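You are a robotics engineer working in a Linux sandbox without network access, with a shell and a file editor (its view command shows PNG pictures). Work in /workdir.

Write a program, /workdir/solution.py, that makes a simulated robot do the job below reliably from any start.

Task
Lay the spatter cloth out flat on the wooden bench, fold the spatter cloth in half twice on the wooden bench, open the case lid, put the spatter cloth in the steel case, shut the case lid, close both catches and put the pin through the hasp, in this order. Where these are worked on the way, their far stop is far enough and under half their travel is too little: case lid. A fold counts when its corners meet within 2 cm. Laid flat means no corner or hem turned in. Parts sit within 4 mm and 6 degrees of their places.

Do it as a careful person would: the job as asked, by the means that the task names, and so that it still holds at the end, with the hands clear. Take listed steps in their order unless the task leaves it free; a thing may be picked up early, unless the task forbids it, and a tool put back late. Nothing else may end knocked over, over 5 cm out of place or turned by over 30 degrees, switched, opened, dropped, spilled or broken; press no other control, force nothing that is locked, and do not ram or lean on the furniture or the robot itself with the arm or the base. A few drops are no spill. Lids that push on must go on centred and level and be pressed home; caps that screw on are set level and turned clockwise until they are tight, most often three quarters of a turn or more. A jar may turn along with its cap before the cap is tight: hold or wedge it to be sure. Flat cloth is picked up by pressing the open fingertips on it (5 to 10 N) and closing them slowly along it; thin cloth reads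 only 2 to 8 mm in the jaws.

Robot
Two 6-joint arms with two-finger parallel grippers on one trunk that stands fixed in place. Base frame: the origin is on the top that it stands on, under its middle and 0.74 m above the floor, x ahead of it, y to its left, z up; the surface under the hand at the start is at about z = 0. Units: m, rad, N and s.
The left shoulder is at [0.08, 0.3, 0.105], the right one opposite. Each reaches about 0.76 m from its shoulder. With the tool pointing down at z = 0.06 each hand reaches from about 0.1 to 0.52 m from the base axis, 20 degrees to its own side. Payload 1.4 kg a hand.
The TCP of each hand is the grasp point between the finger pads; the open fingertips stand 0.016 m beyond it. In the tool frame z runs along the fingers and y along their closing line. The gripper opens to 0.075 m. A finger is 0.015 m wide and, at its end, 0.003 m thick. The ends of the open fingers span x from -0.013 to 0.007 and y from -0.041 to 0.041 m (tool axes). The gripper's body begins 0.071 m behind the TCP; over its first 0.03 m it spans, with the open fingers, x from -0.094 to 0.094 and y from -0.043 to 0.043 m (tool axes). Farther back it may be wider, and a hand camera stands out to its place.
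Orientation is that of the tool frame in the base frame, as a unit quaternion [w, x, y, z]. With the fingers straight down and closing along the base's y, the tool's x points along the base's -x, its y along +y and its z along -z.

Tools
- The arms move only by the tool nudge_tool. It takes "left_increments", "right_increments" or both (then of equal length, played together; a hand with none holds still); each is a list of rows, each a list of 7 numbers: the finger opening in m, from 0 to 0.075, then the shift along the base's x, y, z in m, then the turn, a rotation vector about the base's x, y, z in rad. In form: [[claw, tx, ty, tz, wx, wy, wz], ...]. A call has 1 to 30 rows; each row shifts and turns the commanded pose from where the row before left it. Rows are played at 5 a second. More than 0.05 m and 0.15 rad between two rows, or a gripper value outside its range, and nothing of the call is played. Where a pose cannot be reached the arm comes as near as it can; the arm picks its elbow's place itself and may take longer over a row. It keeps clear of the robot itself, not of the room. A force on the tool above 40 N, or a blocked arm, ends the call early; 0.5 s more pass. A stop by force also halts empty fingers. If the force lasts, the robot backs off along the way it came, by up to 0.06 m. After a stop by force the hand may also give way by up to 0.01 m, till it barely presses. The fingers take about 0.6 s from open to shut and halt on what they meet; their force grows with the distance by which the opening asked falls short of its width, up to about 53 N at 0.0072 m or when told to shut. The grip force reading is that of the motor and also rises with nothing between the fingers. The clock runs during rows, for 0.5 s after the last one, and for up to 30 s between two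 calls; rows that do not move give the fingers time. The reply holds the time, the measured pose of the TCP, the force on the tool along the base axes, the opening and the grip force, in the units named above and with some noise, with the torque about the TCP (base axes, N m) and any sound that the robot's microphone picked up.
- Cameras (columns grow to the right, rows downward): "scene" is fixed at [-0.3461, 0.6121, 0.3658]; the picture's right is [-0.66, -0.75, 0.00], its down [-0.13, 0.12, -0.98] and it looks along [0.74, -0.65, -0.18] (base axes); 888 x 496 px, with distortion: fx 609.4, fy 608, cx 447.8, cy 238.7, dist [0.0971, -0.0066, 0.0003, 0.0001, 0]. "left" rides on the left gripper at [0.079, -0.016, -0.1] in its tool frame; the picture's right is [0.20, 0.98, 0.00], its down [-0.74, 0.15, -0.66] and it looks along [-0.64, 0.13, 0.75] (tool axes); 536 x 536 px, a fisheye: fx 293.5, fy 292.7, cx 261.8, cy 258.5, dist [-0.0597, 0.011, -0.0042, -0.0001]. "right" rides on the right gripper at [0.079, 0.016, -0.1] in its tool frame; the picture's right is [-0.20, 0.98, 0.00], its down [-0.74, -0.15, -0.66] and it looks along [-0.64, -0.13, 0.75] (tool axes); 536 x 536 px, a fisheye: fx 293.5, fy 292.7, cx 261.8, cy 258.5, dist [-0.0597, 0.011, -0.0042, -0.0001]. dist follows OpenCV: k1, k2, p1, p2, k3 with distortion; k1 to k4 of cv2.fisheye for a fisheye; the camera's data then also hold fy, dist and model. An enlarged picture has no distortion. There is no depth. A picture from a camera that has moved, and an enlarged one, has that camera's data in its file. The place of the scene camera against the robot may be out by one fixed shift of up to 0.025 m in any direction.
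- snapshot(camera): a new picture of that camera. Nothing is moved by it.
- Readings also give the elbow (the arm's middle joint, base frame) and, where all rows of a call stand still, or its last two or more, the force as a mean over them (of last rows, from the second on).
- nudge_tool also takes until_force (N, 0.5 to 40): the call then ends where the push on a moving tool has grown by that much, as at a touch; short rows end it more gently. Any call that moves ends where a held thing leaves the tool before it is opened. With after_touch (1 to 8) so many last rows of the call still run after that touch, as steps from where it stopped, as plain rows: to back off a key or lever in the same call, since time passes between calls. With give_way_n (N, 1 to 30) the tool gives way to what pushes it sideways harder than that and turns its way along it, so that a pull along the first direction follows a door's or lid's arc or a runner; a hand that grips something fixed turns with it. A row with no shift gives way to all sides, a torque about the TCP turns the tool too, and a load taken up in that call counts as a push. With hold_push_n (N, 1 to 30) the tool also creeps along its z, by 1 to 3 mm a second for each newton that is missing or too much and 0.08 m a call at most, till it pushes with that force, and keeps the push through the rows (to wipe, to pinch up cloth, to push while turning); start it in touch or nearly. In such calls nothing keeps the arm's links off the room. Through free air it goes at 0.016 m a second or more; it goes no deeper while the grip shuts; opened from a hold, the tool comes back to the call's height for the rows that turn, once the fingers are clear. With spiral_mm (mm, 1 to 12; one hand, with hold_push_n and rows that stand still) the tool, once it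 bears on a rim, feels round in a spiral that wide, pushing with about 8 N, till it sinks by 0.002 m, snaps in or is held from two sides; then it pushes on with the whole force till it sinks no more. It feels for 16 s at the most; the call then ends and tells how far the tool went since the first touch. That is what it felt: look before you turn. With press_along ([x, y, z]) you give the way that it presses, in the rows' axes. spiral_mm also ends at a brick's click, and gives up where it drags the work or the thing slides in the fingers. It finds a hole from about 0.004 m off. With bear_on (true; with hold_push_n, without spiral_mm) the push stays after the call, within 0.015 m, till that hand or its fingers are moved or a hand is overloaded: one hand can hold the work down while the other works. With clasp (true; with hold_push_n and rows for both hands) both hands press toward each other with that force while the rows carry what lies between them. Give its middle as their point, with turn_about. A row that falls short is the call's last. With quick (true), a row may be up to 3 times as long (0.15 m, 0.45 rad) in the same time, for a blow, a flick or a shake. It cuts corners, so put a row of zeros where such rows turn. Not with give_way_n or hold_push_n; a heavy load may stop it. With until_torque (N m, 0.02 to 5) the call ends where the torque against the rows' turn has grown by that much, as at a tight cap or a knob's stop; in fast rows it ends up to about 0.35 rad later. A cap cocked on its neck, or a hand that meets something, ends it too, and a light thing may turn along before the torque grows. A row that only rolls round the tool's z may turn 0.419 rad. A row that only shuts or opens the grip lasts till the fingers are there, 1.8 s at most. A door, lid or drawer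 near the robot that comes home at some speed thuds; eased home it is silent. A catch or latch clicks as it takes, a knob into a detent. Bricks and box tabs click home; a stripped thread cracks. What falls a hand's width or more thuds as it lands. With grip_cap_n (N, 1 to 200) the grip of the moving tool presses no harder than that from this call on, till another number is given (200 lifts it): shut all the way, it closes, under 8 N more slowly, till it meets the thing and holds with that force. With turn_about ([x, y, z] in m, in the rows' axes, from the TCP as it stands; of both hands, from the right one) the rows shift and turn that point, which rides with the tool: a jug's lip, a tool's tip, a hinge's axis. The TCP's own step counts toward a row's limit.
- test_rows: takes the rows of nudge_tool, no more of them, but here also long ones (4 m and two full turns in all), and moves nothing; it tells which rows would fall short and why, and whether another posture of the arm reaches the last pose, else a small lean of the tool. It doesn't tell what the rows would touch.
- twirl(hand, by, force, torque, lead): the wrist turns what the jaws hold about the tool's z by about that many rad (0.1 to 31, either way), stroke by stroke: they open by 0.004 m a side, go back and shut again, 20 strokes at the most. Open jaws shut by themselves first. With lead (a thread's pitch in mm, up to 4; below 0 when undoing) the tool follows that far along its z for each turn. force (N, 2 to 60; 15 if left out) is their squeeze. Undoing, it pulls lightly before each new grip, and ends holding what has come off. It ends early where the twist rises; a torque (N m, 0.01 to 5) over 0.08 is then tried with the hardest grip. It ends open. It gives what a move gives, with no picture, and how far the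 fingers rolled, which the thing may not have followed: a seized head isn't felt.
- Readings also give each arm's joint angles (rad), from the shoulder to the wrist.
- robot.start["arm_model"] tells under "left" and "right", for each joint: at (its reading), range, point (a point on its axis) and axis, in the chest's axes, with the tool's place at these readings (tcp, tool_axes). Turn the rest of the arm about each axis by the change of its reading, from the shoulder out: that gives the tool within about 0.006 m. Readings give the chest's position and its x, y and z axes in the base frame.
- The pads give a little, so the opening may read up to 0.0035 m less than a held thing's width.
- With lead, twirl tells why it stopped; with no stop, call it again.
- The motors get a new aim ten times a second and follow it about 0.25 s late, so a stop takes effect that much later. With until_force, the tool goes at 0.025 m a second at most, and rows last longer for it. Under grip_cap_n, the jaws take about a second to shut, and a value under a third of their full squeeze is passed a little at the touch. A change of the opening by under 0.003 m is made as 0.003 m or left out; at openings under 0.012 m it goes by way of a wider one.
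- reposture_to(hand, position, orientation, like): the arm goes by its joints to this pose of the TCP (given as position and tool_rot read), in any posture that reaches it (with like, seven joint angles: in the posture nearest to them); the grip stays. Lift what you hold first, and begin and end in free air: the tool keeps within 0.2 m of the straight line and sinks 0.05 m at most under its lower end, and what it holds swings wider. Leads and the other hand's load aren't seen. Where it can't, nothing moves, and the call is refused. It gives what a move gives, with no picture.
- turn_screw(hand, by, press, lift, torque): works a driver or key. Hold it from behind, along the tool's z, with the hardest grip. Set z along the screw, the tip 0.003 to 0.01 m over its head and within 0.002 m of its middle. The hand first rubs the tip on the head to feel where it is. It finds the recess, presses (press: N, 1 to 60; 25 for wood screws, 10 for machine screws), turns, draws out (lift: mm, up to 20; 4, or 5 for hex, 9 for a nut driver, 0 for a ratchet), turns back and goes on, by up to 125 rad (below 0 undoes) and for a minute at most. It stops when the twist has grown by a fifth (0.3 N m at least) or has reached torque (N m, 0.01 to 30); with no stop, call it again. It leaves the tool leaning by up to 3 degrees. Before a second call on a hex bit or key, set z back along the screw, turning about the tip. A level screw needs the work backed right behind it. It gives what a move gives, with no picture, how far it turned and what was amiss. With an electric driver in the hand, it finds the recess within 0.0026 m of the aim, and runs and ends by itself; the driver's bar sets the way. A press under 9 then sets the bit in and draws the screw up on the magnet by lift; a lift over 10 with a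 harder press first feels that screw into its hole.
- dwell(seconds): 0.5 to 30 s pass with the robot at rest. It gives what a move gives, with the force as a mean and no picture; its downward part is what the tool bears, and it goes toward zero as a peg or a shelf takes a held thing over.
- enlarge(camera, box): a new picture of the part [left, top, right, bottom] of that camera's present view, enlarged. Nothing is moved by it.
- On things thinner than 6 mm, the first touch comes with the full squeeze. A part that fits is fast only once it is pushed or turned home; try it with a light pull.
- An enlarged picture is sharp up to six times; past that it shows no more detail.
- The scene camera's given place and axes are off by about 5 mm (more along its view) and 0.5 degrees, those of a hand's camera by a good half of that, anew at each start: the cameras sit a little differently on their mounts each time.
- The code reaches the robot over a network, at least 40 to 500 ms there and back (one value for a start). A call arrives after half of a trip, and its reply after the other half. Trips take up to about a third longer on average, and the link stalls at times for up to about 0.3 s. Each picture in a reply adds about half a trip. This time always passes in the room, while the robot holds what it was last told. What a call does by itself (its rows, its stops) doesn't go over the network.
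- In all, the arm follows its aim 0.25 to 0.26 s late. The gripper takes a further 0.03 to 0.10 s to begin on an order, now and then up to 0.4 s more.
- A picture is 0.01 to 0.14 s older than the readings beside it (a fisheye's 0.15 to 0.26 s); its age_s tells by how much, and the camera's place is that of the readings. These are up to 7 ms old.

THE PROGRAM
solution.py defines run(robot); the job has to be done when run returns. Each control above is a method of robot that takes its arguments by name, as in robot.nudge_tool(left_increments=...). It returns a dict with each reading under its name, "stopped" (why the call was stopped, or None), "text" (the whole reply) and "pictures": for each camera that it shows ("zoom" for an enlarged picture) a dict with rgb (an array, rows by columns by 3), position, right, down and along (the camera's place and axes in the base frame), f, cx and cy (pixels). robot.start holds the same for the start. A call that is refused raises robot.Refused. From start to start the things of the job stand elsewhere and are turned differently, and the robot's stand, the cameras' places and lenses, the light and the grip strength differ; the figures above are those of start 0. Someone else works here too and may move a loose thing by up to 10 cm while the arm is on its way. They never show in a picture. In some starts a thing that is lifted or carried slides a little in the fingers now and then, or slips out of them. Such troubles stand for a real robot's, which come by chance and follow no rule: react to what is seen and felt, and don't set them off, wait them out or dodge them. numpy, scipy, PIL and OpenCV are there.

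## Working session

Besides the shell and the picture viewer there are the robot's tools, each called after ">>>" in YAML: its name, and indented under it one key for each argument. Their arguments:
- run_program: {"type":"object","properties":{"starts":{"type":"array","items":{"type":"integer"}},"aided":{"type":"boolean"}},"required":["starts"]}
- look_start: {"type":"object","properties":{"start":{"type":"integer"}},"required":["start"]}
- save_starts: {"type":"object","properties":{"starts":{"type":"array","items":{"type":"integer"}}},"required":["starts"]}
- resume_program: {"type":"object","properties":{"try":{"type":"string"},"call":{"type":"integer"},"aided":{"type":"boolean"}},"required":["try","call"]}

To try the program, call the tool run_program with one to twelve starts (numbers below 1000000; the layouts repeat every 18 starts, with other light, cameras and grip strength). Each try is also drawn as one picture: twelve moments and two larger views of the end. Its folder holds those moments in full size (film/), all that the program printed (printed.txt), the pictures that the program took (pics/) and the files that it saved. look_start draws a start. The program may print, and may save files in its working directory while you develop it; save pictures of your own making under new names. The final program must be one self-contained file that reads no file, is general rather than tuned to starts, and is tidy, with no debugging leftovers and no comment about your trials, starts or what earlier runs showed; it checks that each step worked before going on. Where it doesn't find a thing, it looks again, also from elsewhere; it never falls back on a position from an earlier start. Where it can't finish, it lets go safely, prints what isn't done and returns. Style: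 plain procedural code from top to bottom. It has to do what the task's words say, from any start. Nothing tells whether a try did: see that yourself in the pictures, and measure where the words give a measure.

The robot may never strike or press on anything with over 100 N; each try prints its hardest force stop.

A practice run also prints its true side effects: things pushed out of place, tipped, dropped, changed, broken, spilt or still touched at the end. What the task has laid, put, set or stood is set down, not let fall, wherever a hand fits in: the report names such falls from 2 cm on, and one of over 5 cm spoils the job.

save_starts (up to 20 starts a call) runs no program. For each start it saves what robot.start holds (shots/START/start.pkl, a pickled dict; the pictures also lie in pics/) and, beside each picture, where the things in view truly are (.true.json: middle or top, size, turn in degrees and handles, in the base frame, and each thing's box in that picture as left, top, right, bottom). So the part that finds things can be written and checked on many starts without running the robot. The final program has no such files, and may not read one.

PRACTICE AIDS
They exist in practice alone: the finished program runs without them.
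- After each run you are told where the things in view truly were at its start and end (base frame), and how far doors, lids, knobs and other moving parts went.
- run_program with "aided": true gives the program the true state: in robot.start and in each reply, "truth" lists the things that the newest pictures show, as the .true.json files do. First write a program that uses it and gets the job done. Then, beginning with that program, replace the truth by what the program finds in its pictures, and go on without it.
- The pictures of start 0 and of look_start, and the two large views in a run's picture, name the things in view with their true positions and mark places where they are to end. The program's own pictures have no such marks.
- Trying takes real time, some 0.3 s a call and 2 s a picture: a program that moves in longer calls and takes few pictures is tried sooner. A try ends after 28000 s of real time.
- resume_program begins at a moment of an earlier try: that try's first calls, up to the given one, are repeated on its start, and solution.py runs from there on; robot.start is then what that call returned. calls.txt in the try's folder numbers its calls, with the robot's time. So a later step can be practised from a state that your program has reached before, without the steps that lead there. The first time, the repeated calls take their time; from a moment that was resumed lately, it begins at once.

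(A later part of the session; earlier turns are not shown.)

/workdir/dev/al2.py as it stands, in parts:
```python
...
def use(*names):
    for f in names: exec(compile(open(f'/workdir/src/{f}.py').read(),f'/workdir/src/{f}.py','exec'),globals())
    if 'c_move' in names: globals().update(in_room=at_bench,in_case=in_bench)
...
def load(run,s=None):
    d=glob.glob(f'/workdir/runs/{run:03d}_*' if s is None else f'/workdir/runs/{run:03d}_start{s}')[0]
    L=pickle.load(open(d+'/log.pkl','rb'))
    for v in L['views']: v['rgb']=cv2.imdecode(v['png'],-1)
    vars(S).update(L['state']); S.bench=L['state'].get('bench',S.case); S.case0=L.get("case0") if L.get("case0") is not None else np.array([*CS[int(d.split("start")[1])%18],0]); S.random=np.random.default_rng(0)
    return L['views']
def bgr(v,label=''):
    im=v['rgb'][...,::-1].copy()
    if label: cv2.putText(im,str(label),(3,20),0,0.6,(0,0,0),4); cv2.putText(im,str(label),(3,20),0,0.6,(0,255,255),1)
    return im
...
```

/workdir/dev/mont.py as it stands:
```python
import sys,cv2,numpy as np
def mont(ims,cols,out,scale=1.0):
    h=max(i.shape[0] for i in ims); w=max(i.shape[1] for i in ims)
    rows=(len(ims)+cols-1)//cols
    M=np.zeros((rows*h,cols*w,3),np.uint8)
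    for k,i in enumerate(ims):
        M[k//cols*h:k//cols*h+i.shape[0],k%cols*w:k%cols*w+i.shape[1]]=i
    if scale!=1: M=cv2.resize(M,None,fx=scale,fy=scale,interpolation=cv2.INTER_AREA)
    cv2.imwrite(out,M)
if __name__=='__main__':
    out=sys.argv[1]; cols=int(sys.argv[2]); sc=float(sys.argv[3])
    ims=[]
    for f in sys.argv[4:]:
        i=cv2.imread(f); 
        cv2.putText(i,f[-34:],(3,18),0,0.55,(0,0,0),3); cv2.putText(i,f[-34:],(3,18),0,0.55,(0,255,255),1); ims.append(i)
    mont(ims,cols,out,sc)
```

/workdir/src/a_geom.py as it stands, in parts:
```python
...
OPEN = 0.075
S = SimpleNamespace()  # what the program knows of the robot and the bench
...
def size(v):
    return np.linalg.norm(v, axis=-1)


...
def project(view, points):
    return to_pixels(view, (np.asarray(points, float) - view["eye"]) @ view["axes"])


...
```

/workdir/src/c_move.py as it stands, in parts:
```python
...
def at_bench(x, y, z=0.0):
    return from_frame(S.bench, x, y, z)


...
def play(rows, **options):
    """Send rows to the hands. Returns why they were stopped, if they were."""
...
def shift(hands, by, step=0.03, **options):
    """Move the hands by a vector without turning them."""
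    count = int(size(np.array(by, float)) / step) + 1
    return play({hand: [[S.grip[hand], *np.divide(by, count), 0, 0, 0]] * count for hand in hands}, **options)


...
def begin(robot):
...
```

```bash
cd /workdir; cat dev/mk.py; cat > src/x26.py <<'E'


def say(tag):
    lines = [l for l in S.reply['text'].split('\n') if not any(l.startswith(k + ':') for k in S.reply)]
    print(tag, 't %.1f' % S.reply['clock'], np.round(S.reply['right_position'], 3), S.reply['stopped'], lines)
def main(robot):
    begin(robot)
    shift(['right'], [0, 0, -0.07]); say('down')
    shift(['right'], [-0.36, 0, 0], 0.02); say('in')
    play({'right': [[OPEN, 0, 0, 0, 0, 0, 0]] * 3}); say('still')
    shift(['right'], [-0.04, 0, 0], 0.02); say('more')
    shift(['right'], [0.03, 0, 0], 0.01); say('back')
    shift(['right'], [0.1, 0, 0], 0.02); say('back')
    shift(['right'], [0, 0, 0.1], 0.02); say('up')
    shift(['right'], [0, 0, 0.7], 0.04); say('far up')
    shift(['right'], [0, 0, -0.1], 0.02); say('down')
    print([k for k in S.reply])
E
python3 dev/mk.py x26
```

```text
# mk.py [experiment [RUN]] : dev build (with the saved states of that run, for resumes) ; mk.py final : the plain program
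import sys,pickle,glob,re,zlib,base64
src=''.join(open(f).read() for f in sorted(glob.glob('/workdir/src/[a-z]_*.py')))
if sys.argv[1:]==['final']:
    src=''.join(l for l in src.splitlines(True) if not l.rstrip().endswith('# dev'))
else:
    src+=open('/workdir/src/dev.py').read()
    if len(sys.argv)>1: src+=open(f'/workdir/src/{sys.argv[1]}.py').read()
    saved={}
    for run in sys.argv[2:]:
        for d in glob.glob(f'/workdir/runs/{int(run):03d}_*'):
            L=pickle.load(open(d+'/log.pkl','rb')); s=int(re.search(r'start(\d+)',d).group(1))
            v=[v for v in L['views'] if v.get('model')=='fisheye']
            sc=[u['position'] for u in L['views'] if not u.get('hand')]
            if 'case0' not in L:
                import numpy as np
                L['case0']=np.array({0:(.37,.095),3:(.37,.045),4:(.42,.095),6:(.42,.095),10:(.42,.095),7:(.42,.045),12:(.42,.045),8:(.32,.145),16:(.32,.145),9:(.37,.095),13:(.37,.145),17:(.32,.195)}.get(s%18,(.32,.095))+(0,)); L['state']=dict(errors=L['state']['errors'],bench=L['state']['case'])
            if v: saved[s]=dict(scene=sc[0] if sc else saved.get(s,{}).get('scene',[9,9,9]),state=L['state'],case0=L['case0'],q=[u['q'].round(4).tolist() for u in v]+saved.get(s,{}).get('q',[]))
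    if saved: src+=f"\nSAVED={base64.b64encode(zlib.compress(pickle.dumps(saved)))!r}\n"
open('/workdir/solution.py','w').write(src)
```

>>> run_program:
  starts: [214]
  aided: true

```text
start 214: the program ran to its end; ended at 14 s after 9 calls; force stops 0; side effects: none; picture: runs/048_start214/film.png
truly, at the start (base frame, m): spatter cloth middle [0.264, -0.169, 0.017], its own corners [[0.328, -0.117, 0.001], [0.316, -0.266, 0.001], [0.319, -0.186, 0.047], [0.198, -0.063, 0.001]], 28% lying open; wooden bench top [0.245, 0.25, 0.0], turned 90.0 degrees; case lid middle [0.32, 0.138, 0.054], turned to -0.0 degrees (shut 0.0, open 102.0); steel case top [0.32, 0.145, 0.004], turned 0.0 degrees; locking pin middle [0.174, 0.155, 0.008], turned -119.0 degrees; bracket rib middle [0.385, 0.39, 0.041], turned -90.0 degrees; box leaflet middle [0.539, -0.26, 0.133], turned -90.0 degrees; clamp nut middle [0.295, 0.382, 0.022], turned -90.0 degrees; clamp strap middle [0.325, 0.44, 0.025], turned -90.0 degrees; steel case middle [0.306, 0.133, 0.025], turned 0.0 degrees; clamp nut middle [0.22, 0.382, 0.022], turned -90.0 degrees; tee weld sample middle [0.245, -0.415, 0.022], turned -90.0 degrees; clamp strap middle [0.325, 0.496, 0.025], turned -90.0 degrees; heel pin middle [0.21, 0.44, 0.025], turned -90.0 degrees; corner weld sample middle [0.245, -0.495, 0.022], turned -90.0 degrees; stop pin middle [0.15, 0.384, 0.035], turned -90.0 degrees
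truly, at the end (base frame, m): spatter cloth middle [0.264, -0.169, 0.017], its own corners [[0.328, -0.117, 0.001], [0.316, -0.266, 0.001], [0.319, -0.186, 0.047], [0.198, -0.063, 0.001]], 28% lying open; wooden bench top [0.245, 0.25, 0.0], turned 90.0 degrees; case lid middle [0.32, 0.138, 0.054], turned to -0.0 degrees (shut 0.0, open 102.0); steel case top [0.32, 0.145, 0.004], turned 0.0 degrees; locking pin middle [0.174, 0.155, 0.008], turned -119.0 degrees; bracket rib middle [0.385, 0.39, 0.041], turned -90.0 degrees; clamp nut middle [0.295, 0.382, 0.022], turned -90.0 degrees; tee weld sample middle [0.245, -0.415, 0.022], turned -90.0 degrees; clamp strap middle [0.325, 0.44, 0.025], turned -90.0 degrees; box leaflet middle [0.539, -0.26, 0.133], turned -90.0 degrees; steel case middle [0.306, 0.133, 0.025], turned 0.0 degrees; butt weld sample middle [0.16, -0.389, 0.018], turned -90.0 degrees; clamp nut middle [0.22, 0.382, 0.022], turned -90.0 degrees; corner weld sample middle [0.245, -0.495, 0.022], turned -90.0 degrees; clamp strap middle [0.325, 0.496, 0.025], turned -90.0 degrees; lap weld sample middle [0.16, -0.452, 0.018], turned -90.0 degrees
truly, parts that move: case lid turns from 0 (shut) to 102 (open) degrees: -0 at the start, -0 to -0 on the way, -0 at the end
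down t 1.2 [ 0.4   -0.296  0.056] None []
in t 4.1 [ 0.21  -0.297  0.052] None []
still t 5.4 [ 0.21  -0.297  0.052] None []
more t 6.3 [ 0.21  -0.297  0.052] None []
back t 7.8 [ 0.234 -0.296  0.049] None []
back t 9.6 [ 0.338 -0.296  0.051] None []
up t 11.5 [ 0.337 -0.296  0.148] None []
far up t 12.4 [ 0.338 -0.296  0.167] None []
down t 14.3 [ 0.34  -0.296  0.072] None []
['stopped', 'text', 'clock', 'left_position', 'left_tool_rot', 'left_force', 'left_moment', 'left_grip_width', 'left_grip_force', 'left_joint angles', 'left_elbow', 'right_position', 'right_tool_rot', 'right_force', 'right_moment', 'right_grip_width', 'right_grip_force', 'right_joint angles', 'right_elbow', "right joints allow a turn about the tool's z of", 'chest position', 'chest axes', 'truth', 'pictures']
```

```bash
cd /workdir; cat /tmp/m4.py; sed -i 's/04\[[0-9-]*\]/04[4-7]/' /tmp/m4.py; python3 /tmp/m4.py | cut -c1-220 | tail -70; cat dev/v31.py; cat /tmp/v2.py
```

```text
import re,glob,numpy as np,sys
for d in sorted(glob.glob('/workdir/runs/04[456]_start*')):
    try: L=open(d+'/log.txt').read().split('\n')
    except: continue
    out=[]
    for i,l in enumerate(L):
        m=re.search(r'\] STATE (\w+) (\S+) (\S+) (\S+) pairs mm (\S+)',l)
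        if m:
            p=np.sort(eval(m[5])); c=np.array(eval(m[4]))
            if m[1]=='flat': flat=f'flat z{1000*float(m[3]):.0f} cz{1000*c[:,2].max():.0f} s{p[0]:.0f} d{p[4]:.0f}'; out=[]
            if m[1] in('hang','draped'): out.append(f'{m[1]} {p[1]:.0f}')
            if m[1]=='fold1': print(d[14:],flat,seen,' '.join(out),f'=> {p[1]:.0f} z{1000*float(m[3]):.0f} cz{1000*c[:,2].max():.0f}',[x for x in L[i+1:i+3] if 'folded?' in x][:1] and L[i+1].split('folded?')[-1])
        m=re.search(r'\] flat\? (\S+) (\S+) (\S+)',l)
        if m: seen=f'seen {float(m[1]):.3f} s{1000*min(eval(m[2])):.0f} d{1000*min(eval(m[3])):.0f}'
        m=re.search(r'\] MISS1 (\w)\w+ (\S+) (\S+)',l)
        if m: out.append(f'{m[1]}({float(m[2]):.0f},{float(m[3]):.0f})')
044_start0 flat z13 cz1 s297 d420 seen 1.019 s298 d422 l(5,204) r(1,202) hang 10 draped 5 => 5 z8 cz7 []
044_start10 flat z16 cz2 s294 d415 seen 0.995 s294 d415 l(2,199) r(0,197) hang 22 draped 8 => 8 z14 cz11 []
044_start108 flat z12 cz3 s299 d424 seen 1.025 s301 d430 l(0,202) r(3,202) hang 22 draped 3 => 3 z17 cz3 []
044_start110 flat z17 cz17 s286 d417 seen 0.985 s291 d421 l(1,196) r(2,198) hang 21 draped 7 => 7 z23 cz6 []
044_start115 flat z15 cz2 s294 d421 seen 1.006 s287 d416 l(2,203) r(4,190) hang 35 draped 8 => 8 z15 cz3 []
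044_start116 flat z11 cz11 s296 d421 seen 0.990 s295 d416 l(4,196) r(3,194) hang 17 draped 9 => 9 z17 cz3 []
044_start4 flat z18 cz1 s297 d427 seen 0.994 s297 d424 l(6,206) r(-0,188) hang 14 draped 5 => 5 z15 cz3 []
044_start6 flat z12 cz2 s296 d422 seen 1.000 s288 d418 l(7,193) r(8,193) hang 42 draped 11 => 10 z19 cz3 []
044_start7 flat z10 cz1 s301 d428 seen 1.027 s299 d426 l(6,181) r(0,190) hang 33 draped 5 => 5 z13 cz3 []
045_start0 flat z17 cz1 s285 d410 seen 1.012 s290 d422 l(10,186) r(-2,204) hang 28 draped 17 => 11 z21 cz5  [0.3159,0.1536] 0.9349
045_start10 flat z11 cz4 s292 d421 seen 0.996 s290 d419 l(4,208) r(4,189) hang 20 draped 6 => 7 z14 cz8  [0.314,0.1558] 0.9582
045_start108 flat z10 cz1 s299 d425 seen 1.031 s301 d430 l(3,208) r(3,194) hang 27 draped 5 => 5 z14 cz3  [0.3191,0.1547] 0.9455
045_start109 flat z16 cz15 s292 d421 seen 0.994 s292 d421 l(-2,213) r(2,185) hang 33 draped 8 => 10 z23 cz2  [0.3112,0.1525] 0.9498
045_start115 flat z16 cz16 s293 d420 seen 0.976 s294 d416 l(-4,197) r(-2,197) hang 61 draped 23 => 22 z29 cz3  [0.3172,0.1515] 0.9132
045_start121 flat z15 cz15 s290 d421 seen 0.988 s295 d417 l(0,207) r(4,193) hang 29 draped 9 => 9 z15 cz2  [0.3166,0.1505] 0.9517
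045_start16 flat z15 cz1 s297 d419 seen 1.004 s297 d417 l(2,209) r(4,198) hang 10 draped 17 => 19 z22 cz22  [0.3134,0.1599] 0.9153
045_start6 flat z16 cz1 s290 d415 seen 0.986 s287 d412 l(6,205) r(1,204) hang 37 draped 14 => 14 z28 cz5  [0.3151,0.1518] 0.9251
045_start7 flat z14 cz1 s296 d416 seen 0.999 s294 d418 l(6,206) r(-1,204) hang 28 draped 36 => 36 z21 cz10  [0.3173,0.1536] 0.9496
046_start0 flat z13 cz1 s291 d418 seen 0.980 s291 d414 l(1,258) r(-5,256) l(4,199) r(3,196) hang 15 draped 6 => 7 z13 cz5  [0.31,0.1581] 0.9573
046_start10 flat z12 cz3 s300 d422 seen 1.003 s299 d421 l(1,264) r(-8,254) l(0,212) r(-0,195) hang 21 draped 7 => 7 z15 cz4  [0.3081,0.1548] 0.9751
046_start108 flat z17 cz1 s287 d412 seen 1.027 s284 d421 l(0,264) r(-4,268) l(4,187) r(-2,196) hang 22 draped 31 => 31 z35 cz8  [0.321,0.158] 0.8873
046_start109 flat z13 cz1 s293 d416 seen 1.004 s290 d423 l(-2,261) r(-4,265) l(-3,204) r(-3,196) hang 31 draped 20 => 20 z21 cz21  [0.318,0.1524] 0.957
046_start115 flat z11 cz6 s299 d426 seen 1.006 s296 d424 l(-1,256) r(-4,253) l(3,202) r(3,192) hang 31 draped 10 => 10 z18 cz6  [0.3131,0.1528] 0.9604
046_start116 flat z8 cz1 s298 d426 seen 0.982 s291 d418 l(1,268) r(-4,263) l(0,209) r(-7,197) hang 26 draped 8 => 8 z22 cz2  [0.3158,0.1531] 0.9353
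046_start117 flat z19 cz19 s291 d407 seen 0.988 s296 d418 l(-2,256) r(-7,260) l(2,188) r(5,202) hang 34 draped 28 => 28 z20 cz20  [0.3154,0.1516] 0.9786
046_start120 flat z11 cz7 s298 d421 seen 0.959 s290 d410 l(-1,268) r(-1,250) l(3,214) r(4,185) hang 17 draped 8 => 8 z13 cz3  [0.3105,0.1529] 0.9677
046_start16 flat z14 cz11 s289 d422 seen 1.002 s288 d422 l(-3,268) r(3,266) l(-2,207) r(6,192) hang 19 draped 7 => 8 z16 cz2  [0.3159,0.1524] 0.9499
046_start4 flat z15 cz2 s297 d422 seen 0.998 s296 d418 l(1,261) r(-11,254) l(3,184) r(-1,195) hang 22 draped 8 => 8 z14 cz10  [0.3095,0.1561] 0.9613
046_start6 flat z9 cz6 s301 d426 seen 0.995 s295 d420 l(4,268) r(-4,256) l(2,201) r(3,196) hang 13 draped 7 => 6 z8 cz7  [0.3086,0.1551] 0.9794
047_start198 flat z17 cz2 s290 d412 seen 1.010 s288 d420 l(2,262) r(-6,261) l(3,192) r(-0,198) hang 21 draped 33 => 33 z14 cz3  [0.3165,0.1542] 0.9521
047_start199 flat z13 cz13 s293 d422 seen 1.005 s292 d422 l(1,262) r(-10,254) l(-6,202) r(6,190) hang 31 draped 6 => 6 z14 cz3  [0.3173,0.1526] 0.9565
047_start201 flat z10 cz2 s298 d422 seen 1.001 s296 d419 l(-3,267) r(-5,248) l(1,182) r(3,192) hang 23 draped 10 => 10 z14 cz4  [0.309,0.155] 0.9759
047_start202 flat z9 cz8 s294 d424 seen 0.985 s296 d419 l(-4,265) r(-12,253) l(-0,213) r(-1,198) hang 17 draped 12 => 12 z18 cz6  [0.316,0.1526] 0.94
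047_start204 flat z17 cz1 s288 d415 seen 0.997 s290 d422 l(-2,263) r(-8,259) l(1,194) r(3,195) hang 29 draped 26 => 26 z19 cz19  [0.3138,0.158] 0.9462
047_start205 flat z10 cz1 s293 d419 seen 0.981 s292 d414 l(-0,257) r(-10,254) l(3,188) r(2,194) hang 24 draped 8 => 7 z7 cz7  [0.3091,0.1559] 0.9701
047_start206 flat z9 cz3 s294 d424 seen 1.012 s296 d424 l(-4,271) r(-5,264) l(-1,210) r(5,199) hang 24 draped 5 => 5 z12 cz10  [0.31,0.157] 0.9724
047_start210 flat z13 cz5 s297 d421 seen 0.985 s291 d414 l(-2,259) r(-4,250) l(3,187) r(1,190) hang 19 draped 8 => 8 z6 cz4  [0.3144,0.1573] 0.9642
047_start211 flat z10 cz4 s300 d424 seen 0.984 s293 d416 l(6,269) r(1,261) l(0,210) r(2,196) hang 27 draped 10 => 9 z18 cz3  [0.3147,0.1469] 0.9418
047_start215 flat z9 cz5 s300 d425 seen 1.000 s295 d419 l(0,265) r(3,263) l(-2,205) r(6,196) hang 10 draped 6 => 6 z16 cz3  [0.3182,0.1517] 0.9424
047_start215 flat z9 cz5 s300 d425 seen 1.000 s295 d419 l(0,265) r(3,263) l(-2,205) r(6,196) hang 10 draped 6 => 8 z49 cz3  [0.2007,0.1569] 0.932
047_start215 flat z9 cz5 s300 d425 seen 1.000 s295 d419 l(0,265) r(3,263) l(-2,205) r(6,196) hang 10 draped 6 => 4 z12 cz3  [0.3083,0.1549] 0.9729
# raw views of tagged states: RUN TAGS starts
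import sys
exec(open('/workdir/dev/al2.py').read()); use('b_calib','c_move','d_hold','e_see')
run,tags=int(sys.argv[1]),sys.argv[2].split(','); rows=[]
for s in sys.argv[3:]:
    V=load(run,int(s)); row=[]
    for t in tags:
        off=0
        if '+' in t: t,off=t.split('+')[0],int(t.split('+')[1])
        k=[i for i,v in enumerate(V) if v.get('tag')==t]
        im=cv2.resize(bgr(V[k[0]+off],f'{s} {t}+{off}')[40:500,38:498],(330,330)) if k else np.zeros((330,330,3),np.uint8)
        cv2.putText(im,f'{s} {t}+{off}',(4,16),0,.55,(255,255,255),2); row.append(im)
    rows.append(np.hstack(row))
cv2.imwrite('/workdir/dev/a.png',np.vstack(rows))
exec(open('/workdir/dev/al2.py').read()); use('b_calib','c_move','d_hold','e_see')
rows=[]
for s,n0 in ((108,2),(6,2),(116,3),(117,1),(10,2)):
    V=load(46,s); k=[i for i,v in enumerate(V) if v.get('tag') in('flat','near','turned','unfold')]
    fl=[i for i in k if V[i]['tag'] in('flat',)]
    k=[i for i in k if i>=fl[n0]][:6]; row=[]
    for i in k:
        vs=[V[j] for j in range(i-3,i+1) if 'survey' in V[j]['where'] and V[j]['call']>V[i]['call']-8]
        v=max(vs,key=lambda v:-abs(v['axes'][2,2]+1)*0+(sample(v,unhidden(v)*(orangeness(v)>.5),map_points()[::4,::4])).sum())
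        row.append(cv2.resize(topview(v,label=f"{s} {V[i]['tag']}",s=s,box=(-.33,.16,-.57,-.11)),(290,300)))
    row+= [row[0]*0]*(6-len(row)); rows.append(np.hstack(row))
cv2.imwrite('/workdir/dev/a.png',np.vstack(rows))
```

```bash
cd /workdir; cat dev/al2.py; cat > /tmp/f1.py <<'E'
exec(open('/workdir/dev/al2.py').read()); use('b_calib','c_move','d_hold','e_see')
import re
for run,s in ((45,7),(46,108),(46,109),(46,117),(47,198),(47,204),(45,115),(45,16),(45,6),(45,0),(47,202),(47,206)):
    L=open(f'/workdir/runs/{run:03d}_start{s}/log.txt').read().split('\n')
    st=[(m[1],np.array(eval(m[4]))) for m in (re.search(r'\] STATE (\w+) (\S+) (\S+) (\S+) pairs mm (\S+)',l) for l in L) if m]
    k=[i for i,x in enumerate(st) if x[0]=='fold1'][0]; j=max(i for i in range(k) if st[i][0]=='flat')
    f=st[j][1]; o=np.argsort((np.arctan2(*(f-f.mean(0))[:,1::-1].T)-np.pi/2)%(2*np.pi))
    print(run,s,'order NL NR FR FL; sides',(1000*np.linalg.norm(f[o]-np.roll(f[o],-1,0),axis=1)).round(),'diag',(1000*np.linalg.norm(f[o][:2]-f[o][2:],axis=1)).round())
    for i in range(j,k+1): print('   ',st[i][0],(1000*st[i][1][o]).round().astype(int).tolist())
E
python3 /tmp/f1.py
```

```text
import sys,glob,json,os,pickle,time
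sys.path.insert(0,'/workdir/dev')
from mont import mont
def use(*names):
    for f in names: exec(compile(open(f'/workdir/src/{f}.py').read(),f'/workdir/src/{f}.py','exec'),globals())
    if 'c_move' in names: globals().update(in_room=at_bench,in_case=in_bench)
def note(*a): pass
use('a_geom')
np.set_printoptions(suppress=True,precision=4,linewidth=170)
def oldshots(d):
    out=[]; last=None
    for e in pickle.load(open(d+'/log.pkl','rb')):
        if 'left_position' in e: last=e
        if 'rgb' in e and e['cam'] in SIDE:
            c=dict(e['pictures'][e['cam']]); c.update(rgb=e['rgb'],hand=e['cam'],q=read_joints(last,e['cam']),grip=last[e['cam']+'_grip_width'],tag=e['tag'],truth=e.get('truth')); out.append(c)
    return out
def startpkl(s): return pickle.load(open(f'/workdir/shots/{s}/start.pkl','rb'))
CS=[(.37,.095),(.32,.095),(.32,.095),(.37,.045),(.42,.095),(.32,.095),(.42,.095),(.42,.045),(.32,.145),(.37,.095),(.42,.095),(.32,.095),(.42,.045),(.37,.145),(.32,.095),(.32,.095),(.32,.145),(.32,.195)]
def load(run,s=None):
    d=glob.glob(f'/workdir/runs/{run:03d}_*' if s is None else f'/workdir/runs/{run:03d}_start{s}')[0]
    L=pickle.load(open(d+'/log.pkl','rb'))
    for v in L['views']: v['rgb']=cv2.imdecode(v['png'],-1)
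    vars(S).update(L['state']); S.bench=L['state'].get('bench',S.case); S.case0=L.get("case0") if L.get("case0") is not None else np.array([*CS[int(d.split("start")[1])%18],0]); S.random=np.random.default_rng(0)
    return L['views']
def bgr(v,label=''):
    im=v['rgb'][...,::-1].copy()
    if label: cv2.putText(im,str(label),(3,20),0,0.6,(0,0,0),4); cv2.putText(im,str(label),(3,20),0,0.6,(0,255,255),1)
    return im
def dots(im,v,P,col=(255,0,255),r=2):
    for u in project(v,np.reshape(P,(-1,3))):
        if np.isfinite(u).all() and abs(u).max()<5000: cv2.circle(im,tuple(u.round().astype(int)),r,col,-1)
    return im
def to_map(P):
    l=in_case(P); return np.stack([(l[...,1]-MAP_Y[0])/CELL,(l[...,0]-MAP_X[0])/CELL],-1)
def topview(v,mask=None,corners=(),label='',s=None,box=(-.26,.16,-.56,-.12)):
    im=sample(v,v['rgb'],map_points())[...,::-1].astype(np.uint8).copy()
    if mask is not None: cv2.drawContours(im,[outline(mask)],-1,(255,255,255),1)
    a=((np.array(box[:2])-MAP_X[0])/CELL).round().astype(int); b=((np.array(box[2:])-MAP_Y[0])/CELL).round().astype(int)
    im=im[a[0]:a[1],b[0]:b[1]][::-1,::-1].copy()
    px=lambda P:tuple((np.array([b[1]-1,a[1]-1])-to_map(P)).round().astype(int))
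    for c in corners:
        for e in c['edges']: cv2.line(im,px(c['point']),px(c['point']+e['along']*e['run']),(0,255,0),1)
        cv2.putText(im,f"{c['doubt']:.1f}",px(c['point']-c['inward']*0.02),0,0.5,(0,0,0),2)
    t=v['truth'].get('spatter cloth')
    if t and s is not None:
        for k,c in enumerate(np.array(t['own_corners'])-[*CS[s%18],0]):
            p=px(in_room(*c)); cv2.circle(im,p,2,(255,0,0),-1); cv2.putText(im,str(k),p,0,0.5,(255,0,0),2)
        label=f"{label} {t['lies_open']} {t['top_z']}"
    cv2.putText(im,str(label),(5,20),0,0.6,(0,0,0),4); cv2.putText(im,str(label),(5,20),0,0.6,(255,255,255),1)
    return im
45 7 order NL NR FR FL; sides [297. 296. 304. 301.] diag [431. 416.]
    flat [[-277, -180, 1], [-273, -477, 1], [23, -490, 1], [24, -186, 1]]
    hang [[31, -169, 20], [10, -463, 30], [31, -479, 21], [54, -177, 31]]
    draped [[-45, -165, 1], [-63, -461, 11], [-34, -482, 4], [-33, -177, 3]]
    fold1 [[-44, -165, 1], [-63, -460, 10], [-34, -480, 4], [-32, -178, 3]]
46 108 order NL NR FR FL; sides [293. 287. 304. 306.] diag [429. 412.]
    flat [[-236, -181, 1], [-227, -474, 1], [59, -492, 1], [70, -188, 1]]
    hang [[66, -170, 26], [69, -467, 28], [86, -478, 19], [81, -173, 24]]
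    draped [[-19, -161, 1], [-5, -450, 5], [16, -473, 7], [8, -167, 1]]
    fold1 [[-19, -161, 1], [-5, -450, 5], [16, -473, 8], [8, -168, 1]]
46 109 order NL NR FR FL; sides [297. 297. 305. 293.] diag [428. 416.]
    flat [[-208, -194, 1], [-195, -491, 1], [102, -489, 1], [85, -184, 1]]
    hang [[104, -179, 22], [105, -475, 28], [116, -485, 30], [134, -180, 31]]
    draped [[43, -175, 1], [27, -471, 16], [44, -480, 21], [48, -179, 2]]
    fold1 [[43, -175, 1], [27, -471, 16], [44, -480, 21], [48, -179, 2]]
46 117 order NL NR FR FL; sides [299. 291. 296. 298.] diag [407. 429.]
    flat [[-233, -178, 8], [-236, -477, 1], [54, -467, 19], [65, -172, 4]]
    hang [[76, -180, 24], [65, -483, 22], [90, -465, 36], [85, -168, 46]]
    draped [[18, -179, 5], [8, -484, 1], [-2, -466, 20], [3, -171, 1]]
    fold1 [[18, -179, 5], [8, -484, 1], [-3, -466, 20], [3, -172, 1]]
47 198 order NL NR FR FL; sides [290. 293. 306. 302.] diag [430. 412.]
    flat [[-231, -178, 2], [-213, -467, 1], [80, -475, 1], [71, -169, 1]]
    hang [[86, -176, 21], [70, -471, 29], [84, -484, 21], [105, -178, 28]]
    draped [[16, -173, 1], [-6, -460, 3], [20, -481, 3], [17, -174, 2]]
    fold1 [[16, -173, 1], [-6, -460, 3], [19, -481, 3], [17, -174, 2]]
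47 204 order NL NR FR FL; sides [296. 288. 306. 307.] diag [431. 415.]
    flat [[-283, -178, 1], [-279, -474, 1], [8, -496, 1], [24, -190, 1]]
    hang [[31, -183, 18], [16, -476, 32], [42, -483, 21], [54, -180, 28]]
    draped [[-33, -179, 1], [-62, -473, 14], [-38, -482, 16], [-32, -178, 3]]
    fold1 [[-33, -179, 1], [-63, -473, 13], [-39, -482, 19], [-32, -178, 3]]
45 115 order NL NR FR FL; sides [294. 298. 304. 293.] diag [420. 421.]
    flat [[-262, -184, 16], [-277, -477, 1], [21, -494, 1], [31, -190, 1]]
    hang [[20, -171, 24], [10, -471, 33], [10, -473, 23], [69, -201, 44]]
    draped [[-63, -166, 1], [-59, -471, 1], [-37, -475, 1], [-78, -176, 15]]
    fold1 [[-63, -166, 1], [-59, -471, 1], [-37, -475, 1], [-73, -173, 3]]
45 16 order NL NR FR FL; sides [297. 297. 305. 303.] diag [431. 419.]
    flat [[-205, -184, 1], [-193, -481, 1], [104, -484, 1], [98, -179, 1]]
    hang [[116, -174, 23], [113, -470, 21], [113, -480, 18], [124, -175, 25]]
    draped [[40, -174, 1], [29, -469, 17], [44, -477, 21], [45, -174, 3]]
    fold1 [[40, -174, 1], [28, -469, 17], [44, -477, 22], [45, -174, 3]]
45 6 order NL NR FR FL; sides [299. 290. 307. 300.] diag [431. 415.]
    flat [[-277, -175, 1], [-262, -474, 1], [28, -479, 1], [23, -172, 1]]
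    hang [[47, -177, 15], [13, -457, 32], [5, -488, 51], [52, -189, 20]]
    draped [[-36, -174, 1], [-49, -476, 4], [-50, -490, 2], [-34, -183, 3]]
    fold1 [[-37, -174, 1], [-49, -476, 5], [-50, -490, 3], [-34, -184, 3]]
45 0 order NL NR FR FL; sides [293. 285. 304. 306.] diag [430. 410.]
    flat [[-231, -185, 1], [-223, -478, 1], [61, -500, 1], [75, -196, 1]]
    hang [[74, -178, 15], [66, -463, 35], [65, -489, 44], [100, -187, 18]]
    draped [[14, -177, 1], [-4, -478, 13], [7, -490, 17], [21, -184, 3]]
    fold1 [[14, -178, 1], [1, -481, 4], [8, -490, 5], [21, -184, 3]]
47 202 order NL NR FR FL; sides [294. 303. 306. 301.] diag [428. 424.]
    flat [[-261, -184, 8], [-267, -478, 1], [36, -492, 1], [40, -186, 1]]
    hang [[15, -171, 24], [21, -471, 24], [31, -484, 22], [20, -177, 23]]
    draped [[-46, -170, 1], [-42, -472, 3], [-39, -482, 6], [-35, -175, 4]]
    fold1 [[-46, -170, 1], [-42, -472, 3], [-38, -482, 6], [-35, -175, 4]]
47 206 order NL NR FR FL; sides [294. 301. 305. 300.] diag [424. 425.]
    flat [[-192, -176, 3], [-202, -470, 1], [99, -484, 1], [108, -179, 1]]
    hang [[122, -189, 23], [103, -478, 21], [114, -478, 22], [140, -177, 33]]
    draped [[43, -183, 8], [41, -481, 1], [44, -485, 2], [46, -181, 10]]
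    fold1 [[43, -183, 8], [41, -481, 1], [44, -485, 3], [45, -181, 10]]
```

```bash
cd /workdir; cat > /tmp/f2.py <<'E'
exec(open('/workdir/dev/al2.py').read()); use('b_calib','c_move','d_hold','e_see')
rows=[]
for run,s in ((45,7),(46,108),(46,109),(47,198),(47,204),(45,16),(47,206)):
    V=load(run,s); k=[i for i,v in enumerate(V) if v.get('tag')=='fold1'][0]; j=max(i for i in range(k) if V[i].get('tag')=='flat')
    t=np.array(V[j]['truth']['spatter cloth']['own_corners'])-S.case0; c=t[np.argmin(t[:,0]+t[:,1])]; P=at_bench(*c)
    vs=[v for v in V[j-3:j+1] if 'survey' in v['where'] and v['call']>V[j]['call']-8]+[v for v in V[j+1:j+9] if v.get('hand')=='right']
    row=[]
    for v in vs:
        u=project(v,(P+[.03,.03,0])[None])[0]; d=size(v['eye']-P); h=int(np.clip(.075/d*293,30,110))
        if not (h<u[0]<536-h and h<u[1]<536-h): continue
        im=bgr(v); x,y=int(u[0])-h,int(u[1])-h
        im=cv2.resize(im[y:y+2*h,x:x+2*h],(250,250),interpolation=cv2.INTER_CUBIC)
        p=(project(v,P[None])[0]-[x,y])*250/(2*h); cv2.circle(im,tuple(p.round().astype(int)),2,(255,0,0),-1)
        cv2.putText(im,f"{run} {s} {v['where'][-1][:8]}",(4,16),0,.5,(255,255,255),2); row.append(im)
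    row=(row+[np.zeros((250,250,3),np.uint8)]*6)[:6]; rows.append(np.hstack(row))
cv2.imwrite('/workdir/dev/a.png',np.vstack(rows))
E
python3 /tmp/f2.py
```

```text
(no output)
```

View /workdir/dev/a.png

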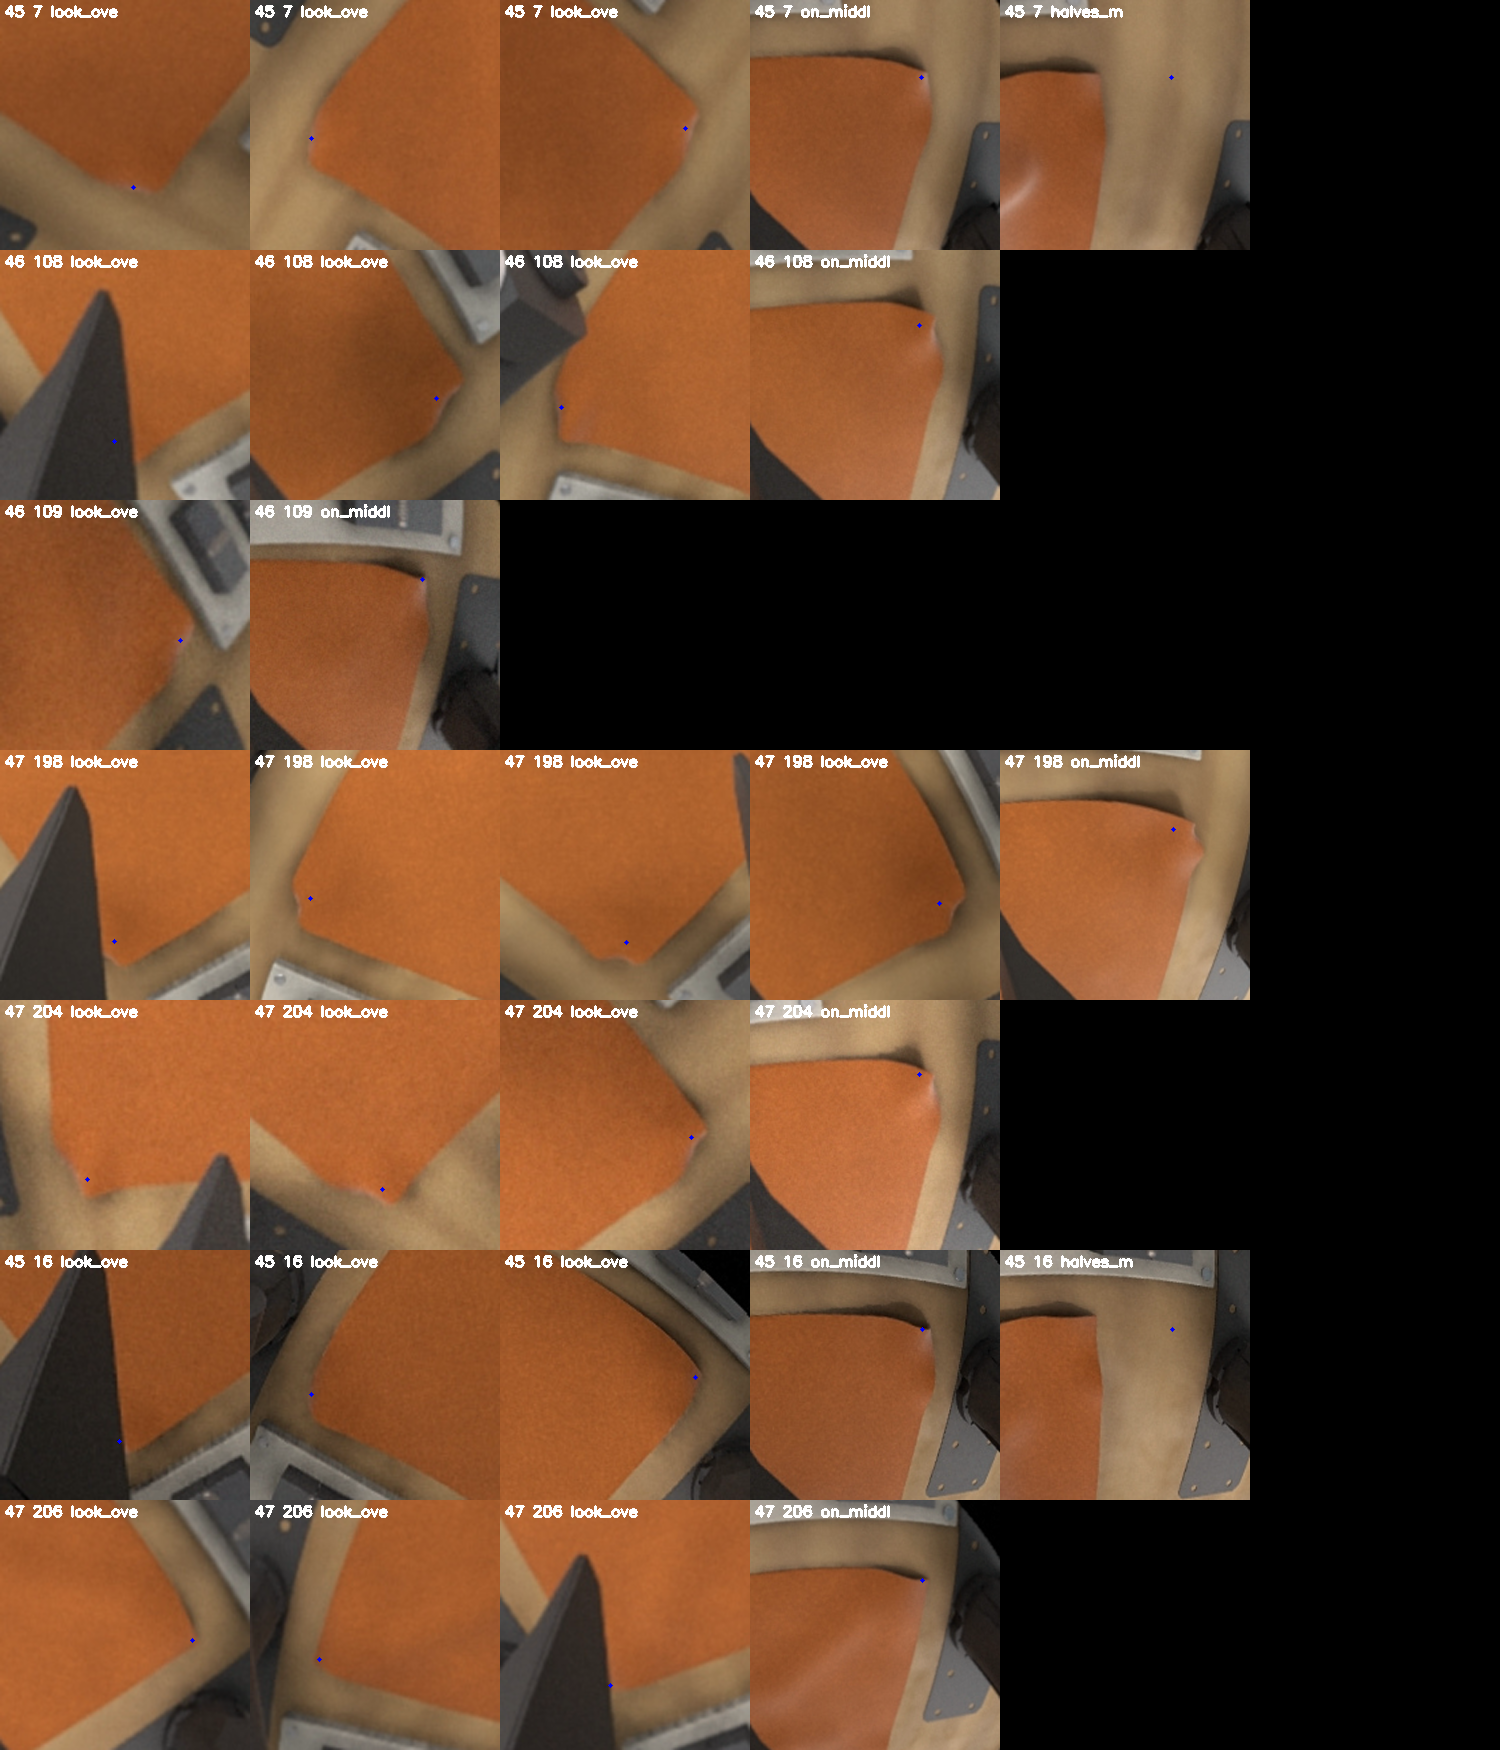

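```bash
cd /workdir; cat > /tmp/f3.py <<'E'
import re,glob,numpy as np
from scipy.spatial.transform import Rotation as Ro
rows=[]
for d in sorted(glob.glob('/workdir/runs/04[4-7]_start*')):
    L=open(d+'/log.txt').read().split('\n')
    st=[(m[1],np.array(eval(m[4])),i,float(m[3])) for i,m in ((i,re.search(r'\] STATE (\w+) (\S+) (\S+) (\S+) pairs mm (\S+)',l)) for i,l in enumerate(L)) if m]
    ks=[i for i,x in enumerate(st) if x[0]=='fold1' and st[i-1][0]=='draped']
    for k in ks:
        j=max(i for i in range(k) if st[i][0]=='flat')
        f=st[j][1]; o=np.argsort((np.arctan2(*(f-f.mean(0))[:,1::-1].T)-np.pi/2)%(2*np.pi)); f=1000*f[o]
        dg=np.linalg.norm(f[:2,:2]-f[2:,:2],axis=1)
        h=1000*st[k-2][1][o]; e=1000*st[k][1][o]
        rel=[l for l in L[:st[j][2]] if 'carry right' in l][-2]; rz=re.search(r' z (\S+) y (\S+)',rel)
        tip=[l for l in L[:st[j][2]] if 'let_go/fingers r' in l][-1]; tp=re.search(r'tip (\S+)',tip)[1]
        w=[re.search(r' w (\S+)',l)[1] for l in L[:st[j][2]] if 'draw/settle r' in l or 'draw/carry r' in l][-1]
        rows.append((dg[1],f"{d[14:]:13s} NR=c{o[1]} NL=c{o[0]} diag {dg.round()} z {f[:,2].round()} top {1000*st[j][3]:.0f} hang R {(h[1]-h[2]).round()} L {(h[0]-h[3]).round()} end R {(e[1]-e[2]).round()} L {(e[0]-e[3]).round()} | {rz[1]} {rz[2]} w{w} {'swap' if 'swap' in tip else ''}"))
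for r in sorted(rows): print(re.sub(r'\. *(?=[ \]])','',r[1]))
E
python3 /tmp/f3.py
```

```text
045_start0    NR=c3 NL=c0 diag [430 410] z [1 1 1 1] top 17 hang R [ 1 26 -9] L [-26 9 -3] end R [-7 9 -1] L [-7 6 -2] | [-0.11,0.21,-0.97] [-0.99,0.01,0.12] w0.0021 
047_start198  NR=c3 NL=c0 diag [430 412] z [2 1 1 1] top 17 hang R [-14 13 8] L [-19 2 -7] end R [-25 21 0] L [-1 1 -1] | [-0.04,-0.15,-0.99] [1.0,0.03,-0.05] w0.0018 
046_start108  NR=c3 NL=c0 diag [429 412] z [1 1 1 1] top 17 hang R [-17 11 9] L [-15 3 2] end R [-21 23 -3] L [-27 7 0] | [-0.09,0.22,-0.97] [-1.0,0.02,0.1] w0.0023 
044_start10   NR=c3 NL=c0 diag [430 415] z [1 1 2 1] top 16 hang R [-18 10 3] L [-20 -1 -8] end R [-5 6 -3] L [-1 1 -2] | [-0.06,0.01,-1.0] [1.0,0.01,-0.06] w0.0024 
045_start6    NR=c3 NL=c0 diag [431 415] z [1 1 1 1] top 16 hang R [  8 31 -19] L [-5 12 -5] end R [ 1 14 2] L [-3 10 -2] | [0.08,-0.12,-0.99] [1.0,0.01,0.07] w0.0023 
047_start204  NR=c3 NL=c0 diag [431 415] z [1 1 1 1] top 17 hang R [-26 7 11] L [-23 -3 -10] end R [-24 9 -6] L [-1 -1 -2] | [-0.01,0.16,-0.99] [-1.0,0.05,0.01] w0.0027 
046_start109  NR=c3 NL=c0 diag [428 416] z [1 1 1 1] top 13 hang R [-11 10 -2] L [-30 1 -9] end R [-17 9 -5] L [-5 4 -1] | [-0.07,0.03,-1.0] [1.0,0.03,-0.07] w0.002 
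045_start7    NR=c3 NL=c0 diag [431 416] z [1 1 1 1] top 14 hang R [-21 16 9] L [-23 8 -11] end R [-29 20 6] L [-12 13 -2] | [0.03,-0.01,-1.0] [1.0,0.02,0.03] w0.002 
046_start0    NR=c3 NL=c0 diag [420 418] z [1 1 1 1] top 13 hang R [-10 4 0] L [-14 -2 -5] end R [-2 6 -2] L [-4 0 -2] | [-0.09,0.16,-0.98] [-1.0,-0.01,0.08] w0.0026 
047_start205  NR=c3 NL=c0 diag [429 419] z [1 1 1 1] top 10 hang R [-12 8 4] L [-22 3 -10] end R [-4 6 -2] L [ 2 3 -2] | [0.03,-0.02,-1.0] [1.0,0.02,0.03] w0.0021 
045_start16   NR=c3 NL=c0 diag [431 419] z [1 1 1 1] top 15 hang R [ 0 10 3] L [-8 1 -2] end R [-16 8 -5] L [-5 0 -2] | [-0.28,0.09,-0.96] [0.96,0.06,-0.27] w0.0027 
044_start0    NR=c3 NL=c0 diag [433 420] z [1 1 1 1] top 13 hang R [-4 9 1] L [-2 2 -5] end R [-1 4 -2] L [ 2 2 -2] | [-0.04,-0.02,-1.0] [1.0,0.03,-0.05] w0.0026 
046_start120  NR=c3 NL=c0 diag [429 421] z [7 1 1 1] top 11 hang R [-11 6 1] L [-16 3 -4] end R [-5 6 -1] L [-3 3 -2] | [0.04,-0.12,-0.99] [1.0,0.01,0.03] w0.0025 
047_start210  NR=c3 NL=c0 diag [430 421] z [5 2 1 1] top 13 hang R [-7 7 2] L [-16 4 -10] end R [-3 7 -1] L [-1 5 -3] | [0.02,-0.07,-1.0] [0.99,0.1,0.02] w0.0024 
044_start116  NR=c3 NL=c0 diag [427 421] z [11 1 1 1] top 11 hang R [-7 10 2] L [-17 2 -1] end R [-3 8 -2] L [-4 2 -1] | [-0.3,0.14,-0.94] [-0.95,0.08,0.31] w0.0023 
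045_start109  NR=c3 NL=c0 diag [424 421] z [15 2 1 1] top 16 hang R [-5 4 0] L [-32 6 -7] end R [-4 5 -1] L [-9 4 -1] | [-0.25,0.21,-0.95] [-0.97,0.02,0.26] w0.0026 
045_start115  NR=c3 NL=c0 diag [420 421] z [16 1 1 1] top 16 hang R [ 0 2 10] L [-49 30 -20] end R [-22 4 0] L [10 7 -2] | [0.04,-0.03,-1.0] [1.0,0.03,0.04] w0.0025 
044_start115  NR=c3 NL=c0 diag [432 421] z [1 2 1 1] top 15 hang R [-14 3 3] L [-33 3 -10] end R [-7 3 -2] L [-1 2 -1] | [0.03,-0.19,-0.98] [1.0,0.03,0.03] w0.0023 
044_start110  NR=c3 NL=c0 diag [416 421] z [17 1 1 1] top 17 hang R [-3 4 3] L [-20 -4 -3] end R [-6 4 -2] L [-6 -2 -2] | [-0.03,-0.1,-1.0] [1.0,-0.05,-0.02] w0.0023 
045_start10   NR=c3 NL=c0 diag [429 421] z [1 1 4 1] top 11 hang R [-14 9 1] L [-19 -1 -7] end R [-5 4 -3] L [-2 -1 -2] | [-0.12,0.06,-0.99] [-0.99,-0.01,0.12] w0.0025 
046_start4    NR=c3 NL=c0 diag [431 422] z [1 1 2 1] top 15 hang R [-20 8 3] L [-9 0 -9] end R [-4 6 -3] L [-1 2 -1] | [0.04,0.01,-1.0] [1.0,0.01,0.04] w0.0021 
046_start16   NR=c3 NL=c0 diag [422 422] z [11 2 1 1] top 14 hang R [-7 4 3] L [-19 1 -1] end R [-6 5 -1] L [-5 1 -1] | [-0.28,0.3,-0.91] [-0.96,-0.06,0.27] w0.0025 
046_start10   NR=c3 NL=c0 diag [431 422] z [1 3 1 1] top 12 hang R [-13 4 1] L [-19 2 -9] end R [-6 2 -2] L [-1 1 -1] | [-0.05,-0.02,-1.0] [1.0,0.01,-0.05] w0.0024 
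047_start201  NR=c3 NL=c0 diag [431 422] z [1 1 2 1] top 10 hang R [-21 9 1] L [-18 2 -5] end R [-8 5 -2] L [-2 1 -1] | [0.03,0.1,-0.99] [1.0,0.06,0.04] w0.0022 
044_start6    NR=c3 NL=c0 diag [426 422] z [1 2 1 1] top 12 hang R [-31 22 -17] L [-36 6 -4] end R [-3 9 -1] L [-5 4 -2] | [0.09,-0.12,-0.99] [1.0,0.01,0.09] w0.0026 
047_start211  NR=c3 NL=c0 diag [429 424] z [4 1 1 1] top 10 hang R [-16 6 -3] L [-26 1 -6] end R [-9 2 -1] L [-4 1 -2] | [-0.05,0.15,-0.99] [-1.0,-0.08,0.04] w0.0023 
047_start202  NR=c3 NL=c0 diag [428 424] z [8 1 1 1] top 9 hang R [-10 13 2] L [-5 6 1] end R [-4 10 -3] L [-11 5 -3] | [-0.06,-0.45,-0.89] [1.0,-0.0,-0.07] w0.0023 
044_start108  NR=c3 NL=c0 diag [428 424] z [1 3 1 1] top 12 hang R [-19 9 -7] L [-7 0 -5] end R [ 1 3 -1] L [ 0 0 -2] | [-0.11,0.18,-0.98] [-0.99,-0.03,0.11] w0.0026 
045_start108  NR=c3 NL=c0 diag [431 425] z [1 1 1 1] top 10 hang R [-8 4 1] L [-25 2 -10] end R [-4 3 -2] L [-3 2 -1] | [-0.12,0.18,-0.98] [-0.99,-0.03,0.12] w0.0023 
045_start121  NR=c3 NL=c0 diag [421 425] z [15 1 1 1] top 15 hang R [-10 6 -1] L [-29 0 4] end R [-5 7 -1] L [-4 1 -1] | [0.0,0.27,-0.96] [-1.0,0.01,0.0] w0.0025 
047_start215  NR=c3 NL=c0 diag [429 425] z [1 5 1 1] top 9 hang R [-4 2 2] L [-10 1 -3] end R [-6 1 -2] L [-5 -1 -2] | [-0.22,0.15,-0.96] [-0.97,0.06,0.23] w0.0022 
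047_start206  NR=c0 NL=c1 diag [424 425] z [3 1 1 1] top 9 hang R [-11 0 -1] L [-18 -12 -10] end R [-3 4 -2] L [-2 -2 -2] | [-0.28,0.21,-0.94] [-0.96,-0.04,0.28] w0.0022 
046_start116  NR=c3 NL=c0 diag [429 426] z [1 1 1 1] top 8 hang R [ 1 4 -5] L [-24 4 -8] end R [-3 4 -1] L [-7 3 -1] | [-0.27,0.3,-0.92] [-0.96,-0.04,0.27] w0.0021 
047_start199  NR=c3 NL=c0 diag [421 426] z [13 2 1 1] top 13 hang R [-11 1 1] L [-31 -3 -4] end R [-4 2 -1] L [-5 3 -2] | [-0.04,0.14,-0.99] [0.99,-0.14,-0.06] w0.0018 
046_start115  NR=c3 NL=c0 diag [429 426] z [6 1 4 1] top 11 hang R [-13 5 2] L [-30 2 -6] end R [-4 6 -3] L [-9 4 -1] | [0.03,-0.18,-0.98] [1.0,0.03,0.03] w0.0023 
046_start6    NR=c3 NL=c0 diag [431 426] z [1 2 6 1] top 9 hang R [-8 5 0] L [-9 -4 -8] end R [-1 5 -4] L [-1 3 -2] | [0.08,-0.08,-0.99] [1.0,-0.0,0.09] w0.0026 
044_start4    NR=c0 NL=c1 diag [428 427] z [1 1 1 1] top 18 hang R [-9 -5 0] L [-13 -5 -4] end R [-5 0 -2] L [-4 -2 -2] | [0.02,0.0,-1.0] [1.0,-0.04,0.02] w0.0023 
044_start7    NR=c3 NL=c0 diag [433 428] z [1 1 1 1] top 10 hang R [-1 5 1] L [-31 3 -10] end R [-2 4 -1] L [-2 3 -2] | [0.04,-0.13,-0.99] [1.0,0.02,0.04] w0.0023 
046_start117  NR=c2 NL=c1 diag [407 429] z [ 8 1 19 4] top 19 hang R [-25 -18 -14] L [ -9 -12 -22] end R [ 11 -18 -19] L [15 -7 4] | [0.05,-0.02,-1.0] [1.0,-0.06,0.05] w0.0022 
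```

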